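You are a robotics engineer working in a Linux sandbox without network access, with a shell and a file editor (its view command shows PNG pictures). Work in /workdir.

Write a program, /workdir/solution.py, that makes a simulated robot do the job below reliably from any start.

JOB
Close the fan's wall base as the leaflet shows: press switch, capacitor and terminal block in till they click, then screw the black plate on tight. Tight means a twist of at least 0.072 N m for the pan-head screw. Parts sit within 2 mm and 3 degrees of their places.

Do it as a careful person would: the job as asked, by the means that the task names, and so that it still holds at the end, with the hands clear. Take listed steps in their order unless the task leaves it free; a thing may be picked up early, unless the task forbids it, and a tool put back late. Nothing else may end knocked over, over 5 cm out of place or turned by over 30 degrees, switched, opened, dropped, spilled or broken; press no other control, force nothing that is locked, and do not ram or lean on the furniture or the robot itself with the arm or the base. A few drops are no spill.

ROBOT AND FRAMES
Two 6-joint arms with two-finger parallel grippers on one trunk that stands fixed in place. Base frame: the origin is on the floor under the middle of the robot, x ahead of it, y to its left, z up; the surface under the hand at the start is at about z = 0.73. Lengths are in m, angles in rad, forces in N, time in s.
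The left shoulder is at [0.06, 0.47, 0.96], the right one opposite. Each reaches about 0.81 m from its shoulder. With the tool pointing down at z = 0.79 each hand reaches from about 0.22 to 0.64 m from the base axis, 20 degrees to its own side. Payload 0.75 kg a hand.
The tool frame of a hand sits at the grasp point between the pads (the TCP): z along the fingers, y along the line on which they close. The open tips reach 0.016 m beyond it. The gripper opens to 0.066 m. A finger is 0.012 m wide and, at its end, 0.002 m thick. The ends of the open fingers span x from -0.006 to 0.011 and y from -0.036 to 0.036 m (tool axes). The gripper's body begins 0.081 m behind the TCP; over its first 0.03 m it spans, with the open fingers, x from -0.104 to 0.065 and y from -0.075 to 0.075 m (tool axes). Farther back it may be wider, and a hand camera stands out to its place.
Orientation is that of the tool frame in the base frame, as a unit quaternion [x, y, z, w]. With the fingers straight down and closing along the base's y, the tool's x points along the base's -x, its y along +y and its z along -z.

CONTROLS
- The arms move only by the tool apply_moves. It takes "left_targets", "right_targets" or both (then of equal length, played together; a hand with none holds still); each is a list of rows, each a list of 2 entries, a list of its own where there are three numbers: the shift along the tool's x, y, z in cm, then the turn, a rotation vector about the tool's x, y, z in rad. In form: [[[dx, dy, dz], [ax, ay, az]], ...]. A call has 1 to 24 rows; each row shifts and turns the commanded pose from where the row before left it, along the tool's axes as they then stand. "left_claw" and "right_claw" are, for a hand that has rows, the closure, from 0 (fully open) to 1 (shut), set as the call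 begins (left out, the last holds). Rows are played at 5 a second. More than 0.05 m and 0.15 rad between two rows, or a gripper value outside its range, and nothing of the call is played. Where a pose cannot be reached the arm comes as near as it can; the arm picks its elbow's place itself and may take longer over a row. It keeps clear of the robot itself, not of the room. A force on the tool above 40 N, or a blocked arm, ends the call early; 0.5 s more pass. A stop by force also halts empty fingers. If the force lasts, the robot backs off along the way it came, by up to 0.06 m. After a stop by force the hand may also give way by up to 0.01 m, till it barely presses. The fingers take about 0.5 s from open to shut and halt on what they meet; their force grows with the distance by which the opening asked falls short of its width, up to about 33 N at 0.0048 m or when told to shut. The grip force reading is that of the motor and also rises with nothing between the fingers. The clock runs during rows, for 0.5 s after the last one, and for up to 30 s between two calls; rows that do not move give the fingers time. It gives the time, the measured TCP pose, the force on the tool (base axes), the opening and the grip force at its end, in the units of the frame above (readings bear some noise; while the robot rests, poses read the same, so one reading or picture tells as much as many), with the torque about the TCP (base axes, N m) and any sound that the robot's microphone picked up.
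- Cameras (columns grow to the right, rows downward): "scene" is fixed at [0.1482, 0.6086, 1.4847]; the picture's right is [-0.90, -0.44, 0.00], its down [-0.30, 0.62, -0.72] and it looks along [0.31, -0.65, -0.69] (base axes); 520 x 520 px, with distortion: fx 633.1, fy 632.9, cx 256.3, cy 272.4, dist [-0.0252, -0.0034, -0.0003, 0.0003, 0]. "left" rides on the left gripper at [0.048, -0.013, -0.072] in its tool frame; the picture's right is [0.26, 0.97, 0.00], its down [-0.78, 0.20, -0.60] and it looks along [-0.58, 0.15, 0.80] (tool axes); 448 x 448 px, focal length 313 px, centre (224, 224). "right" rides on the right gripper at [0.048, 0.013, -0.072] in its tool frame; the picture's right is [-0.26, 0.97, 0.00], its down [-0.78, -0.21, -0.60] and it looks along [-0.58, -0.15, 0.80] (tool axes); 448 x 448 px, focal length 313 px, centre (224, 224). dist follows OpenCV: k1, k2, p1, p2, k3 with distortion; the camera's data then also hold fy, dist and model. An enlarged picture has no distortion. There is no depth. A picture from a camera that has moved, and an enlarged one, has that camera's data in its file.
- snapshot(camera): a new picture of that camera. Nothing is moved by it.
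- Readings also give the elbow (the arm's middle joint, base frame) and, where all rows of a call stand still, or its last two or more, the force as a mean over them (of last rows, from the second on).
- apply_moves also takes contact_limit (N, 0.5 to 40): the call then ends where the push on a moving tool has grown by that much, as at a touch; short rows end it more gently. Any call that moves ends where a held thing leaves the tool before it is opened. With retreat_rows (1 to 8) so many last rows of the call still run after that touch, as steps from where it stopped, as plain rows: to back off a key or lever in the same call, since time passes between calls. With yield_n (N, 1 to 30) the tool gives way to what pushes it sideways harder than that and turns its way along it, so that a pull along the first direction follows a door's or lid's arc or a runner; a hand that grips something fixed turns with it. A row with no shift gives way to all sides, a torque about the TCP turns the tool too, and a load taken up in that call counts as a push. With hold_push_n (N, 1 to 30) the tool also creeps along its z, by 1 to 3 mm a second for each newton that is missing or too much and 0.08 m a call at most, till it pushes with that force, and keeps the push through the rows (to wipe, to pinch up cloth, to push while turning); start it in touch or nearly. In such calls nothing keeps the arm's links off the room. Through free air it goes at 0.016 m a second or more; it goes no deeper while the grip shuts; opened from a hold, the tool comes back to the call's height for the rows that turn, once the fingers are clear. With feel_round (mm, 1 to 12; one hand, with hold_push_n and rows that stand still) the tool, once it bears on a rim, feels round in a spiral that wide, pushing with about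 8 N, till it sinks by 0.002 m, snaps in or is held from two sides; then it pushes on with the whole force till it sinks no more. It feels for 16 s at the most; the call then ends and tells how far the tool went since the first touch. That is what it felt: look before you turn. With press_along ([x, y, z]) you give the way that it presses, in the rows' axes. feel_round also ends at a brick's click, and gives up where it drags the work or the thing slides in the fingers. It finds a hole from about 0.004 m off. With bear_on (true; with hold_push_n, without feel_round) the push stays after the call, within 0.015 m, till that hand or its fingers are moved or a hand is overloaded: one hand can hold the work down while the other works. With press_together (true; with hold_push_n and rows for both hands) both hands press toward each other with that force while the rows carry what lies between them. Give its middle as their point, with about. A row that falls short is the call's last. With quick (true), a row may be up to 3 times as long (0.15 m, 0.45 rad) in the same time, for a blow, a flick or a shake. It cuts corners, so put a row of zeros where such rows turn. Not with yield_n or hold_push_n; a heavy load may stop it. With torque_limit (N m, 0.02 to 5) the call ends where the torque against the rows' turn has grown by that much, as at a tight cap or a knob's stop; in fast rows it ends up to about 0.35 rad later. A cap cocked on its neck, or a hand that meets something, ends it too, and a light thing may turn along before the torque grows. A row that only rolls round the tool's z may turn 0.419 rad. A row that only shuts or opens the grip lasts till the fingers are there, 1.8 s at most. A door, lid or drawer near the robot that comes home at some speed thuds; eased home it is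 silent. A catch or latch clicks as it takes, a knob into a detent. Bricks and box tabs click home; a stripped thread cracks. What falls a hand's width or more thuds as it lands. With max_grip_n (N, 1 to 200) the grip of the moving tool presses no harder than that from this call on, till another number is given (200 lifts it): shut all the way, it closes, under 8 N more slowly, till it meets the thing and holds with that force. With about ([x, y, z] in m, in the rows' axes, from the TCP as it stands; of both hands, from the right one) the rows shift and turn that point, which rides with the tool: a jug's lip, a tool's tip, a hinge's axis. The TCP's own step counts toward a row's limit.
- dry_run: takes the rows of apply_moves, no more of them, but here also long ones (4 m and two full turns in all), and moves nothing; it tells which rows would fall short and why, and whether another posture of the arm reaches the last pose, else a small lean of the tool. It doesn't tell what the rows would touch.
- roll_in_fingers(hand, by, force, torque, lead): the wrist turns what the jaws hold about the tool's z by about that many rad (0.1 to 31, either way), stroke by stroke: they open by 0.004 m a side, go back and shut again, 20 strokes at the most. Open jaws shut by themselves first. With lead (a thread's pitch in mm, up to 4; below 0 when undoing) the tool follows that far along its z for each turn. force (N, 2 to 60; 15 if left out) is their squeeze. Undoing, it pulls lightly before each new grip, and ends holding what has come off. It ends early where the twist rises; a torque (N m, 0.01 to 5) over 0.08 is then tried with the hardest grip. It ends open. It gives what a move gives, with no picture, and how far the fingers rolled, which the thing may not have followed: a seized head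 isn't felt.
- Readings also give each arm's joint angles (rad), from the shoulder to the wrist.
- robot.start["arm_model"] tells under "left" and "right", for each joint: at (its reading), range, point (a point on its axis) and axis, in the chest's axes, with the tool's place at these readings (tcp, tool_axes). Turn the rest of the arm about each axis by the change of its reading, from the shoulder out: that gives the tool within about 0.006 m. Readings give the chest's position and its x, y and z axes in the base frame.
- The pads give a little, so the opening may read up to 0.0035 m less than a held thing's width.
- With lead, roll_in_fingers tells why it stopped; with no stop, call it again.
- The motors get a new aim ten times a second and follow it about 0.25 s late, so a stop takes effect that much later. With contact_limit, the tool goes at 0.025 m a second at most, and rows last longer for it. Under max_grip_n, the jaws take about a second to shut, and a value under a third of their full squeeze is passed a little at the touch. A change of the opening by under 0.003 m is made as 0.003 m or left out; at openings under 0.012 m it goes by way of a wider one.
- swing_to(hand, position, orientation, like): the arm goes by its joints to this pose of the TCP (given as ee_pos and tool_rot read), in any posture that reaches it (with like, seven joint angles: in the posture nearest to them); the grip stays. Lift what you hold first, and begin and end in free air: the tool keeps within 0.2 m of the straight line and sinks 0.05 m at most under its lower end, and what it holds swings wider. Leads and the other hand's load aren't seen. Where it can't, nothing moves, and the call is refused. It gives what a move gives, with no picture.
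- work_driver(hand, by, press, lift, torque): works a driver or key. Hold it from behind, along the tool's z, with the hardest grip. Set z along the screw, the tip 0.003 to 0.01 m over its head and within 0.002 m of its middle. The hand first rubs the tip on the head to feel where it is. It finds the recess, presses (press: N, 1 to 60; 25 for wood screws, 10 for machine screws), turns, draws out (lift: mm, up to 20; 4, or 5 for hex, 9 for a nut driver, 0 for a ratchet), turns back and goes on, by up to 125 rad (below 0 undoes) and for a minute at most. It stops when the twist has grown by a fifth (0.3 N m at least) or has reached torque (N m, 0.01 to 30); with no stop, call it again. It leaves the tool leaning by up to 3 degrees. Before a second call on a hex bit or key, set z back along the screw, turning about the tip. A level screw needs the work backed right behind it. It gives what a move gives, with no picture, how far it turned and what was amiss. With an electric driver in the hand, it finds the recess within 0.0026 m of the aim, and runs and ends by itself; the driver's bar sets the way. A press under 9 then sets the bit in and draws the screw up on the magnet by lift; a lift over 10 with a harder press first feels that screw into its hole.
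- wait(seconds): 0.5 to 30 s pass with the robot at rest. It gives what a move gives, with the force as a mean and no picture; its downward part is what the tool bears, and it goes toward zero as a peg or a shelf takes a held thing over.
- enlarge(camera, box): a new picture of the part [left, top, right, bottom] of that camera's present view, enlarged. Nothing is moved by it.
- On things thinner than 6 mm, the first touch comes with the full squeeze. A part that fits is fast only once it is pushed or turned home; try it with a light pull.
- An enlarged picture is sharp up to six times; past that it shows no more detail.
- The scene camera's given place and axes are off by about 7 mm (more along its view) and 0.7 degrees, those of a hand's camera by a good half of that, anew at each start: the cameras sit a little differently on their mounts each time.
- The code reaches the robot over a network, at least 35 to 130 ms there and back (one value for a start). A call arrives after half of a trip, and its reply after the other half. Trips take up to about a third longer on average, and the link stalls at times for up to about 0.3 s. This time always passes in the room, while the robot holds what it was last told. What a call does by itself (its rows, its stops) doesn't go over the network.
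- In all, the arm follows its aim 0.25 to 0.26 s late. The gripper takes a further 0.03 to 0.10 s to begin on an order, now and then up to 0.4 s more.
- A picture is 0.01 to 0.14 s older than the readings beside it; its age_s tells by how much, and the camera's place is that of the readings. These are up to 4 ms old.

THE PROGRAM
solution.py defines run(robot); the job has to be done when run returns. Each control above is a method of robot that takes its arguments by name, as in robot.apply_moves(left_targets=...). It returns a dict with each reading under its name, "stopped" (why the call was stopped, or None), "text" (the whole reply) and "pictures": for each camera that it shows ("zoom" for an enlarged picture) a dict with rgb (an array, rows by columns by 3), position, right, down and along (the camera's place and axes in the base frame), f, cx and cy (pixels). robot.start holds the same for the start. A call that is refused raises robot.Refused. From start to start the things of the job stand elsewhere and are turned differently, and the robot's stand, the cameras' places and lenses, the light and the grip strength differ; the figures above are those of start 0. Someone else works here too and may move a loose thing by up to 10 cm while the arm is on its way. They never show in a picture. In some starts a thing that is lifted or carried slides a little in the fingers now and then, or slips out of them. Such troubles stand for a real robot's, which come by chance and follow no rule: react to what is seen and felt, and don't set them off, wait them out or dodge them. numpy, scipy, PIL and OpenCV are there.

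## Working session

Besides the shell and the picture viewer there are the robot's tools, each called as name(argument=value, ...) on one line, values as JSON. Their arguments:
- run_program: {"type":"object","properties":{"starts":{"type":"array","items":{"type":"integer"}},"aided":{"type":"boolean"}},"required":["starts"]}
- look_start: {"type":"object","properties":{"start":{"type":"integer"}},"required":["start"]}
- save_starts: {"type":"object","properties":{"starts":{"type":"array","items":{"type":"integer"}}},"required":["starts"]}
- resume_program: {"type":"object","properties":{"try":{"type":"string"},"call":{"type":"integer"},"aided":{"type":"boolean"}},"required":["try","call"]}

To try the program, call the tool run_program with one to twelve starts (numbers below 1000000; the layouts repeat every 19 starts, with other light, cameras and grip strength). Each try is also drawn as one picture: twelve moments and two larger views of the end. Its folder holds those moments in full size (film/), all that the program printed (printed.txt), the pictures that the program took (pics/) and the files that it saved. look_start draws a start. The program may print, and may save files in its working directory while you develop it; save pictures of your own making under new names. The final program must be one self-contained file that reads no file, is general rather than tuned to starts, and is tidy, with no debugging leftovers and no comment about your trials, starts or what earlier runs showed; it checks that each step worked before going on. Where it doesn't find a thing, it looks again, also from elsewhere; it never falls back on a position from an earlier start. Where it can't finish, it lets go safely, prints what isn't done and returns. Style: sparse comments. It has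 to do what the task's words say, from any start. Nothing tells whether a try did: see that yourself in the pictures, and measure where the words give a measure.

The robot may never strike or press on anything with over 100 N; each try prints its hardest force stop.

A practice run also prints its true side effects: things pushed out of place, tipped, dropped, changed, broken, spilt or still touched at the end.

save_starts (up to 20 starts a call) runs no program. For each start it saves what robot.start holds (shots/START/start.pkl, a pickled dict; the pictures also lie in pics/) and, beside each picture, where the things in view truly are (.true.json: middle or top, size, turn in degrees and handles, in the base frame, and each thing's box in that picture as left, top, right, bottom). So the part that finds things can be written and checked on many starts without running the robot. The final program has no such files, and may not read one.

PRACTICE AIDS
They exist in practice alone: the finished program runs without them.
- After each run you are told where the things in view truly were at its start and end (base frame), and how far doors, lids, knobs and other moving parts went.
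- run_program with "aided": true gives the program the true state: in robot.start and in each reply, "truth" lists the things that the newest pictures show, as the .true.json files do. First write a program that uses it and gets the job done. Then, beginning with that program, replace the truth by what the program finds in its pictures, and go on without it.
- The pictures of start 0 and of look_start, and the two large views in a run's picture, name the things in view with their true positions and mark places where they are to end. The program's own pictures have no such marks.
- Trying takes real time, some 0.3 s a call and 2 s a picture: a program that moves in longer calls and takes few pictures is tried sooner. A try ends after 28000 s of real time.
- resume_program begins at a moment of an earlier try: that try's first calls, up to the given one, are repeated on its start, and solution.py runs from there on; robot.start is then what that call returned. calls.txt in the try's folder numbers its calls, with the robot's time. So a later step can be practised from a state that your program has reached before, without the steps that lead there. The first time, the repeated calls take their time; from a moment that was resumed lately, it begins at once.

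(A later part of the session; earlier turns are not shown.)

View /workdir/tmp/out.png

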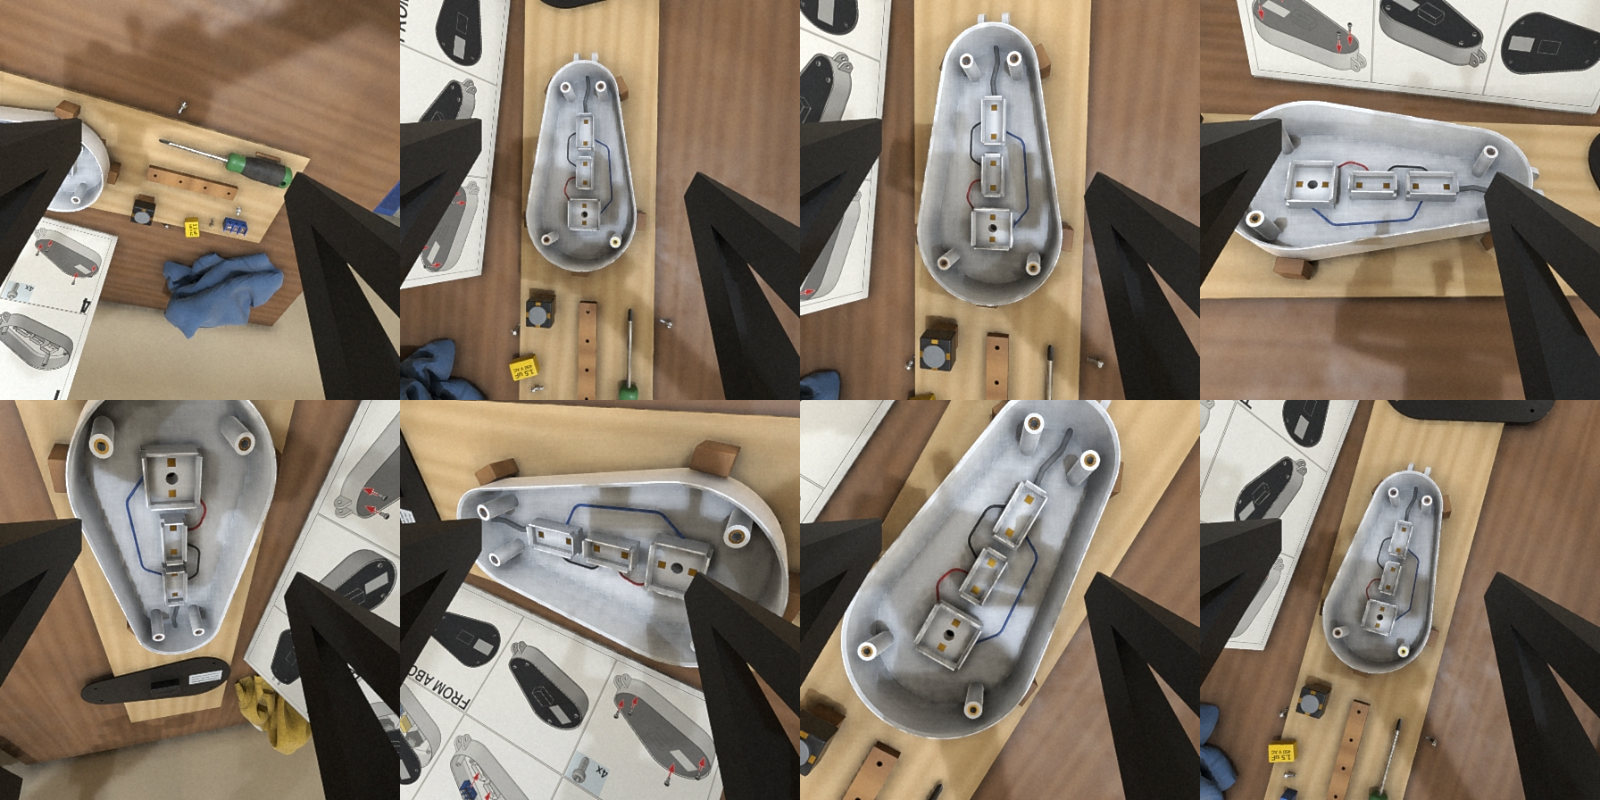

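```bash
cd /workdir; wc -l lib/*.py; ls runs | tail -15
```

```text
   122 lib/a_geom.py
   154 lib/b_arm.py
   302 lib/c_vision.py
    67 lib/d_things.py
   169 lib/d_types.py
    76 lib/e_world.py
   388 lib/f_rig.py
   200 lib/g_bench.py
   221 lib/h_hand.py
   198 lib/i_plate.py
   232 lib/i_screws.py
   247 lib/j_job.py
    78 lib/z_dev.py
  2454 total
054_start7
054_start8
054_start9
055_start1
056_start1
057_start0
057_start12
057_start15
057_start17
057_start2
057_start3
057_start4
057_start5
057_start8
057_start9
```

```bash
cd /workdir; cat lib/f_rig.py
```

```text
# The robot: moving, looking, and calibrating both arms on the housing

ARM_SPREAD = np.r_[0.025, 0.02, 0.03, 0.05, 0.035, 0.07, 0, 0.001, 0.001, 0.004, 0.004, 0.01,
                   np.full(3, 0.3 * MM), np.full(3, 0.003), 1.5 * MM]
JITTER = np.repeat([[0.4 * MM, 0.0015, 0.1 * MM, 0.002], [0.4 * MM, 0.0015, 0.1 * MM, 0.0003]], 3, 1)
HOUSING, BOARD = 0, 1
STILL = [[0, 0, 0], [0, 0, 0]]


def parking(arm):
    return frame((0.34, -0.4 * arm.sign, 0.99), leaning(0.25 * arm.sign, 0))


class Shot:
    """The pictures that a hand's camera takes from one place."""

    def __init__(self, rig, arm):
        rig.refresh()
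        rig.stale = True
        self.robot, self.arm, self.q, self.gap = rig.robot, arm, arm.q.copy(), arm.gap
        self.tool = arm.pose()
        self.views = []

    def add(self, picture):
        view = View(picture, self.tool @ self.arm.lens(), self.arm.white)
        view.hide_fingers(self.tool, self.gap, 0.7 * MM)
        self.views.append(view)
        return view

    def whole(self):
        return self.add(self.robot.snapshot(camera=self.arm.side)["pictures"][self.arm.side])

    def zoom(self, point, radius):
        v = carry(inv(self.tool @ self.arm.lens()), point)
        f = self.arm.f / max(v[2], 0.02)
        half = int(np.clip(radius * f, 38, 224))
        left, top = (int(c) for c in np.clip(224 + f * v[:2] - half, 0, 448 - 2 * half))
        reply = self.robot.enlarge(camera=self.arm.side, box=[left, top, left + 2 * half, top + 2 * half])
        return self.add(reply["pictures"]["zoom"])

    def place(self, tool):
        self.tool = tool
        for view in self.views:
            view.pose = tool @ self.arm.lens()


class Rig:
    def __init__(self, robot):
        self.robot = robot
        self.left, self.right = self.arms = Arm("left", robot.start), Arm("right", robot.start)
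        self.places = np.array([(0.5, -0.1, 0.0)] * 2)
        self.doubt = np.diag(np.r_[ARM_SPREAD, ARM_SPREAD, np.zeros(6)] ** 2)
        self.unsettle(0.1, 0.2, MM)
        self.world = World()
        self.clicked = self.stale = False

    @property
    def housing(self):
        return flat_frame(*self.places[HOUSING])

    @property
    def board(self):
        return flat_frame(*self.places[BOARD])

    def other(self, arm):
        return self.right if arm is self.left else self.left

    def take(self, reply):
        for arm in self.arms:
            arm.read(reply)
        self.stale = False
        self.clicked |= bool(re.search(r"heard:.*(snap|click)", reply["text"]))
        return reply

    def swing(self, arm, command):
        T = arm.chain(command)[2]
        self.take(self.robot.swing_to(hand=arm.side, position=T[:3, 3].tolist(), like=np.insert(command, 2, 0).tolist(),
                                      orientation=Rotation.from_matrix(T[:3, :3]).as_quat().tolist()))
        arm.command = command

    def reset(self, arm):
        """Give an arm a known command where it stands."""
        arm.drift = np.zeros(6)
        try:
            self.swing(arm, arm.aim(arm.q))
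        except self.robot.Refused:
            arm.command = arm.q.copy()
        arm.lead = np.zeros(6)

    def play(self, paths, gap=None, rest=0, **options):
        """Run the arms' commands through lists of joint vectors, all of one length."""
        rows = {arm: [] for arm in paths}
        for commands in zip(*paths.values()):
            n = max(arm.rows_to(command) for arm, command in zip(paths, commands))
            for arm, command in zip(paths, commands):
                poses = [arm.chain(c)[2] for c in np.linspace(arm.command, command, n + 1)]
                rows[arm] += [(twist(inv(a) @ b).reshape(2, 3) * [[100], [1]]).round(8).tolist() for a, b in zip(poses, poses[1:])]
                arm.command, arm.lead = command, arm.lead + command - arm.command
        for arm in paths:
            rows[arm] += [STILL] * rest
            if gap is not None:
                arm.squeezing = gap == 0
                options[arm.side + "_claw"] = float(np.clip(1 - gap / WIDEST, 0, 1))
        for i in range(0, len(rows[arm]), 24):
            reply = self.take(self.robot.apply_moves(**{a.side + "_targets": r[i:i + 24] for a, r in rows.items()}, **options))
            if reply["stopped"] or "out of reach" in reply["text"]:
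                for arm in paths:
                    self.reset(arm)
                raise Trouble(f"a move was stopped: {reply['stopped'] or 'out of reach'}")
        return reply

    @staticmethod
    def commands(arm, course):
        """Commands that lead an arm along a course of readings, and the way each joint goes last."""
        commands, way, mark = [], np.zeros(6), arm.q.copy()
        for q in course:
            going = abs(q - mark) > 0.0008
            way, mark = np.where(going, np.sign(q - mark), way), np.where(going, q, mark)
            commands.append(np.where(way != 0, arm.aim(q, way), arm.command))
        return commands, way

    def follow(self, arm, course, free=True, **options):
        commands, way = self.commands(arm, course)
        reply = self.play({arm: commands}, **options)
        arm.lead = np.where(way != 0, way * arm.band(arm.q), arm.lead)
        arm.learn(0.55 * free)
        return reply

    def glide(self, arm, T, pace=20 * MM, **options):
        """Move the tool straight to a pose, at a pace per row."""
        here = arm.pose()
        step = twist(inv(here) @ T)
        n = 1 + int(max(norm(step[:3]) / pace, norm(step[3:]) / 0.1))
        return self.follow(arm, [arm.joints(blend(here, T, (i + 1) / n)) for i in range(n)], **options)

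    def shift(self, arm, by, rows=1, free=True, **options):
        """Shift the command without turning it, which the arm follows most finely."""
        T, q, band = moved(arm.chain(arm.command)[2], arm.errors[18] * Z), arm.q, arm.band(arm.q)
        commands = [arm.solve(moved(T, by * (i + 1) / rows)) for i in range(rows)]
        if np.isnan(commands).any():
            raise Trouble(f"a place is beyond the {arm.side} arm's reach")
        lead = arm.lead + commands[-1] - arm.command
        reply = self.play({arm: commands}, **options)
        gone = arm.q - q - CREEP * np.clip(lead, -band, band)
        lead = np.clip(lead - (arm.q - q), -band, band)
        arm.lead = np.where(abs(gone) > 0.001, lead + np.clip(abs(gone) / 0.004, 0.5, 1) * (np.sign(gone) * band - lead), lead)
        arm.learn(0.6 * free)
        return reply

    def creep(self, arm, step, point=TIP, **options):
        by = arm.shift_for(step, point)
        return self.shift(arm, by, 1 + int(norm(by) / (3 * MM)), rest=1, **options)

    def refresh(self):
        """Read the arms anew if they had time to creep."""
        if self.stale:
            self.take(self.robot.wait(seconds=0.5))

    def settle(self, arm, goal, point=TIP, within=0.6 * MM, tries=8, height=0.5):
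        """Bring a point of the tool to a place close by, a miss in z weighed by height. Gives the miss that is left."""
        self.refresh()
        for left in range(tries, -1, -1):
            miss = goal - carry(arm.pose(), point)
            off = norm(miss * (1, 1, height))
            if off < within * (1 + 0.1 * (tries - left)) or not left:
                log("settle %d off %.1f" % (tries - left, off / MM)) if tries > 3 else None  # dbg
                return off
            self.creep(arm, 0.9 * miss, point)

    def lower(self, arm, goal, point=TIP, within=0.8 * MM):
        """Bring a point of the tool straight down to a goal."""
        for height in (22, 16, 10, 5, 2):
            if carry(arm.pose(), point)[2] > goal[2] + (height + 2) * MM:
                self.settle(arm, goal + Z * height * MM, point, within * (1.2 + height / 10), 2)
        return self.settle(arm, goal, point, within)

    def alight(self, arm, goal, point=TIP):
        """Set a point of the tool down at a goal, or on what stops it just above, without dragging it. Gives the miss."""
        for _ in range(4):
            self.lower(arm, goal + Z * 3.5 * MM, point, 0.6 * MM)
            self.creep(arm, goal - carry(arm.pose(), point), point, free=False)
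            short = (carry(arm.pose(), point) - goal)[2]
            if short > 0.5 * MM:
                self.creep(arm, -Z * min(short, 2 * MM), point, free=False)
            miss = carry(arm.pose(), point) - goal
            log("alight %.1f" % (short / MM), miss * 1000)  # dbg
            if norm(miss[:2]) < 1.3 * MM:
                break
        return miss

    def lean_on(self, arm, forces, point=TIP, start=None, rows=3):
        """Bear on what the tool touches with about these forces, one after the other."""
        q, commands = arm.q if start is None else start, [arm.command]
        for force in np.atleast_2d(forces):
            commands += list(np.linspace(commands[-1], arm.bearing(q, force, point), rows + 1)[1:])
        reply = self.play({arm: commands[1:]}, rest=1)
        arm.lead = np.clip(commands[-1] - arm.aim(arm.q), -arm.band(q), arm.band(q))
        return reply

    def wiggle(self, arm, push, point, start, sideways):
        """Bear down and nudge to all sides, so that a held thing finds its seat."""
        self.lean_on(arm, [sideways * heading(a) - Z * push for a in np.arange(9) * np.pi / 4] + [-Z * push], point, start, 2)

    def feel_round(self, arm, push, width):
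        """Bear down and feel round in a spiral till the held thing sinks into its place, then ease off."""
        down = -arm.chain(arm.command)[2][2, :3]
        reply = self.robot.apply_moves(**{arm.side + "_targets": [STILL] * 6}, hold_push_n=push, feel_round=width / MM, press_along=down.tolist())
        self.take(reply)
        log("felt", reply["stopped"], reply[arm.side + "_contact_force"], "gap %.1f" % (arm.gap / MM))  # dbg
        self.reset(arm)

    def jaws(self, arm, gap, **options):
        return self.play({arm: [arm.command]}, gap=gap, rest=2, **options)

    def find_lens(self, arm, picture):
        """Place a hand's camera on its gripper by the outline of the open fingers. Tells if they were seen."""
        view, edges = View(picture, arm.mount), finger_edges(arm.gap)
        T, _, share = fit(lambda *_: [("dark", edges)], [view], np.eye(4), spread_of(3 * MM, 0.007),
                          np.array([2, 1.5, 1, 0.6, 0.4, 0.3]) * MM, match_fingers(view, edges))
        log("lens", arm.side, twist(T) * 1000, share)  # dbg
        if share > 0.55:
            arm.mount, arm.lens_found = inv(T) @ arm.mount, True
        return arm.lens_found

    def state(self):
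        return np.r_[self.left.errors, self.right.errors, self.places.ravel()]

    def sighted(self, arm, q, which, x):
        """A thing's pose in an arm's camera under a state; its slope by the state, and the scatter about it."""
        first = 19 * self.arms.index(arm)
        own = np.r_[first:first + 19, np.arange(3) + 38 + 3 * which]
        middle = frame(Z * 0.05 * (which == HOUSING))

        def seen(v):
            camera = arm.pose(q, v[:19]) @ from_twist(v[22:28]) @ arm.lens(v[:19])
            return inv(camera) @ flat_frame(*v[19:22]) @ middle @ from_twist(v[28:]) @ inv(middle)

        v = np.r_[x[own], np.zeros(12)]
        T, J = seen(v), np.zeros((6, len(x)))
        slope = np.array([twist(inv(T) @ seen(v + d)) for d in np.eye(len(v)) * 1e-4]).T / 1e-4
        J[:, own] = slope[:, :22]
        return T, J, slope[:, 22:] * JITTER[which] ** 2 @ slope[:, 22:].T

    def register(self, shot, edges, which=HOUSING):
        """Fit the housing or the board in a shot, and correct its place and the arm's model. Tells if it was seen."""
        shot.place(shot.arm.pose(shot.q))
        _, J, scatter = self.sighted(shot.arm, shot.q, which, self.state())
        expected, spread = flat_frame(*self.places[which]), J @ self.doubt @ J.T + scatter
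        unsure = np.sqrt(np.trace(spread[:2, :2]) + 0.01 * spread[5, 5])
        guess = find_shell(shot.views[0], expected, spread, unsure) if which == HOUSING and unsure > 4 * MM else None
        reaches = [r * MM for r in (7, 5, 4, 3, 2.5, 2, 1.5, 1, 0.7, 0.5) if r * MM < 3 * unsure + MM]
        T, information, share = fit(edges, shot.views, expected, spread, reaches, guess)
        surprise = twist(inv(expected) @ T)
        odd = np.sqrt(surprise @ np.linalg.solve(spread, surprise))
        log("register", shot.arm.side, which, "unsure %.1f share %.2f odd %.1f" % (unsure / MM, share, odd))  # dbg
        if share < 0.5 or odd > 7:
            return False
        noise = np.linalg.inv(information + np.eye(6))
        self.sightings.append((shot.arm, shot.q, which, inv(shot.views[0].pose) @ T, noise))
        self.adjust()
        shot.place(flat_frame(*self.places[which]) @ inv(T) @ shot.tool)
        if len(self.sightings) > 14:
            self.unsettle(0, 0)
        return True

    def adjust(self):
        """Solve for the arms' errors and the places from the sightings since the things last moved."""
        x0, doubt = self.prior
        x = self.state()
        for _ in range(3):
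            slopes, misses, noises = [], [], []
            for arm, q, which, seen, noise in self.sightings:
                T, J, scatter = self.sighted(arm, q, which, x)
                slopes.append(J)
                misses.append(twist(inv(T) @ seen))
                noises.append(noise + scatter)
            J = np.vstack(slopes)
            gain = doubt @ J.T @ np.linalg.inv(J @ doubt @ J.T + block_diag(*noises))
            step = x0 + gain @ (np.concatenate(misses) + J @ (x - x0)) - x
            x = x + step
            if abs(step).max() < 0.003:
                break
        self.left.errors, self.right.errors, self.places = x[:19], x[19:38], x[38:].reshape(2, 3)
        self.doubt = doubt - gain @ J @ doubt

    def unsettle(self, shift, turn, play=0.0):
        """Allow for the board having slid with the housing, and for the housing's play in its cradle."""
        self.doubt = (self.doubt + self.doubt.T) / 2
        self.doubt[38:, 38:] += np.kron(np.ones((2, 2)), np.diag([shift, shift, turn]) ** 2)
        self.doubt[38:41, 38:41] += np.diag([play, play, play / 0.1]) ** 2
        self.prior, self.sightings = (self.state(), self.doubt), []

    def apart(self, arm, q):
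        """The room between an arm at these readings and the other arm."""
        other = self.other(arm)
        own, others = (np.vstack([a.limbs(j), carry(a.pose(j), BULK)]) for a, j in ((arm, q), (other, other.q)))
        return norm(own[:, None] - others).min() - 0.07

    def clearance(self, arm, q):
        """The room between an arm at these readings and all else."""
        T = arm.pose(q)
        room = [self.world.room(T[None], arm.gap)[0], self.world.above(arm.limbs(q), True).min() - 0.04, self.apart(arm, q)]
        if arm.held is not None:
            room.append(self.world.above(carry(T, arm.held), True).min())
        return min(room)

    def draw_apart(self):
        """Move the hands away from each other if they are close."""
        for arm in sorted(self.arms * 2, key=lambda arm: -arm.pose()[2, 3]):
            if self.apart(arm, arm.q) < 0:
                self.reset(arm)
                goals = [moved(arm.pose(), 0.04 * unit(np.array(way))) for way in itertools.product((-1, 0, 1), (-1, 0, 1), (0, 1))]
                self.glide(arm, max(goals, key=lambda T: self.clearance(arm, arm.joints(T)) if arm.slack(T) > 0 else -1), pace=8 * MM)

    def leg(self, arm, start, goal):
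        """A free course of readings, raised at the shoulder where it has to be; None if there is none."""
        n = 5 + int(abs(goal - start).max() / 0.1)
        share = np.arange(1, n + 1) / n
        ends = self.clearance(arm, start), self.clearance(arm, goal)
        needed = np.minimum(0.025, np.minimum(ends[0] + 0.04 * share, ends[1] + 0.04 * (1 - share)) - 2 * MM)
        direct = start + share[:, None] * (goal - start)
        for rise in (0, 0.08, 0.16, 0.3, 0.5):
            lift = rise * np.eye(6)[1]
            if all(self.clearance(arm, q - lift) >= need for q, need in zip(direct, needed)):
                return list(direct) if rise == 0 else [start - lift, *(direct - lift), goal - lift / 2, goal]
        return None

    def route(self, arm, goal):
        """A course of readings to a goal, if need be by way of the parking place."""
        course, via = self.leg(arm, arm.q, goal), arm.joints(parking(arm))
        if course is None:
            first, second = self.leg(arm, arm.q, via), self.leg(arm, via, goal)
            course = first and second and first + second
        if course is None:
            raise Trouble(f"the {arm.side} arm finds no free way")
        return course

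    def travel(self, arm, T, **options):
        if self.apart(arm, arm.joints(T)) < 0.03:
            self.park(self.other(arm))
        self.reset(arm)
        self.follow(arm, self.route(arm, arm.joints(T)), **options)

    def rise(self, arm, height=0.045, pace=10 * MM):
        """Lift the tool, as straight up as the arm's reach allows."""
        T = arm.pose()
        inward = unit((arm.shoulder - T[:3, 3]) * (1, 1, 0))
        ways = [moved(T, height * (Z + k * inward)) for k in (0, 0.2, 0.5)] + [moved(T, Z * height / 2)]
        self.glide(arm, next((way for way in ways if arm.slack(way) > 0), T), pace=pace, rest=1)

    def park(self, arm):
        if norm(twist(inv(parking(arm)) @ arm.pose())) > 0.05:
            self.travel(arm, parking(arm))

    def shadow(self, arm, target, sights):
        """Which sights to a target pass through a hand."""
        points = carry(inv(arm.pose()), target - sights[:, None] * np.arange(10, 160, 8)[:, None] * MM) - TIP
        return ((abs(points[..., 2] + 0.1) < 0.105) & (norm(points[..., :2]) < 0.015 - 0.7 * points[..., 2])).any(1)

    def vantage(self, arm, target, distance, side=(0, 0, 1), roll=None, avoid=(), pixel=(215, 190)):
        """The way to a place where the camera sees a target from about the given side, not along earlier sights."""
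        sights = np.array([-Z] + [heading(a) * np.sin(b) - Z * np.cos(b)
                                  for b in np.arange(10, 71, 10) * DEG for a in np.arange(0, 360, 20) * DEG])
        cost = angle(-sights, np.array(side, float)) + sum(2 * np.maximum(0, 0.6 - angle(sights, sight)) for sight in avoid)
        cost += 2 * (self.world.hides(target, sights) | self.shadow(self.other(arm), target, sights))
        k, rolls, farther = (grid.ravel() for grid in np.meshgrid(range(len(sights)), np.arange(0, 360, 15) * DEG, (0, 0.04, 0.08, 0.14)))
        right = unit(np.cross(sights[k], np.c_[np.cos(rolls), np.sin(rolls), 0 * rolls]))
        T = np.tile(np.eye(4), (len(k), 1, 1))
        T[:, :3, :3] = np.stack([right, np.cross(sights[k], right), sights[k]], -1)
        T[:, :3, 3] = target - (distance + farther)[:, None] * sights[k]
        T = T @ from_twist(np.array([0, 0, 0, pixel[1] - 224, 224 - pixel[0], 0]) / 313) @ inv(arm.lens())
        slack, q = arm.slack(T), arm.solve(T)
        cost = cost[k] + 8 * farther + 0.05 * np.nan_to_num(abs(q - arm.q).sum(1)) - np.minimum(slack, 0.25)
        others = carry(self.other(arm).pose(), BULK)
        cost += 3 * (norm(carry(T, np.outer((0, -0.1), Z))[:, :, None] - others).min((1, 2)) < 0.13)
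        if roll is not None:
            cost += 0.5 * abs(wrap(rolls - roll))
        for k in np.argsort(cost + 100 * (slack < 0.08))[:1200]:
            if slack[k] >= 0.08 and self.clearance(arm, q[k] - arm.errors[:6]) > 0.02:
                try:
                    return self.route(arm, arm.joints(T[k]))
                except Trouble:
                    continue
        raise OutOfReach(f"the {arm.side} camera cannot be brought to look")

    def look(self, arm, target, distance, **wishes):
        self.follow(arm, self.vantage(arm, target, distance, **wishes), gap=None if arm.held is not None else WIDEST, rest=2)
        return Shot(self, arm)
```

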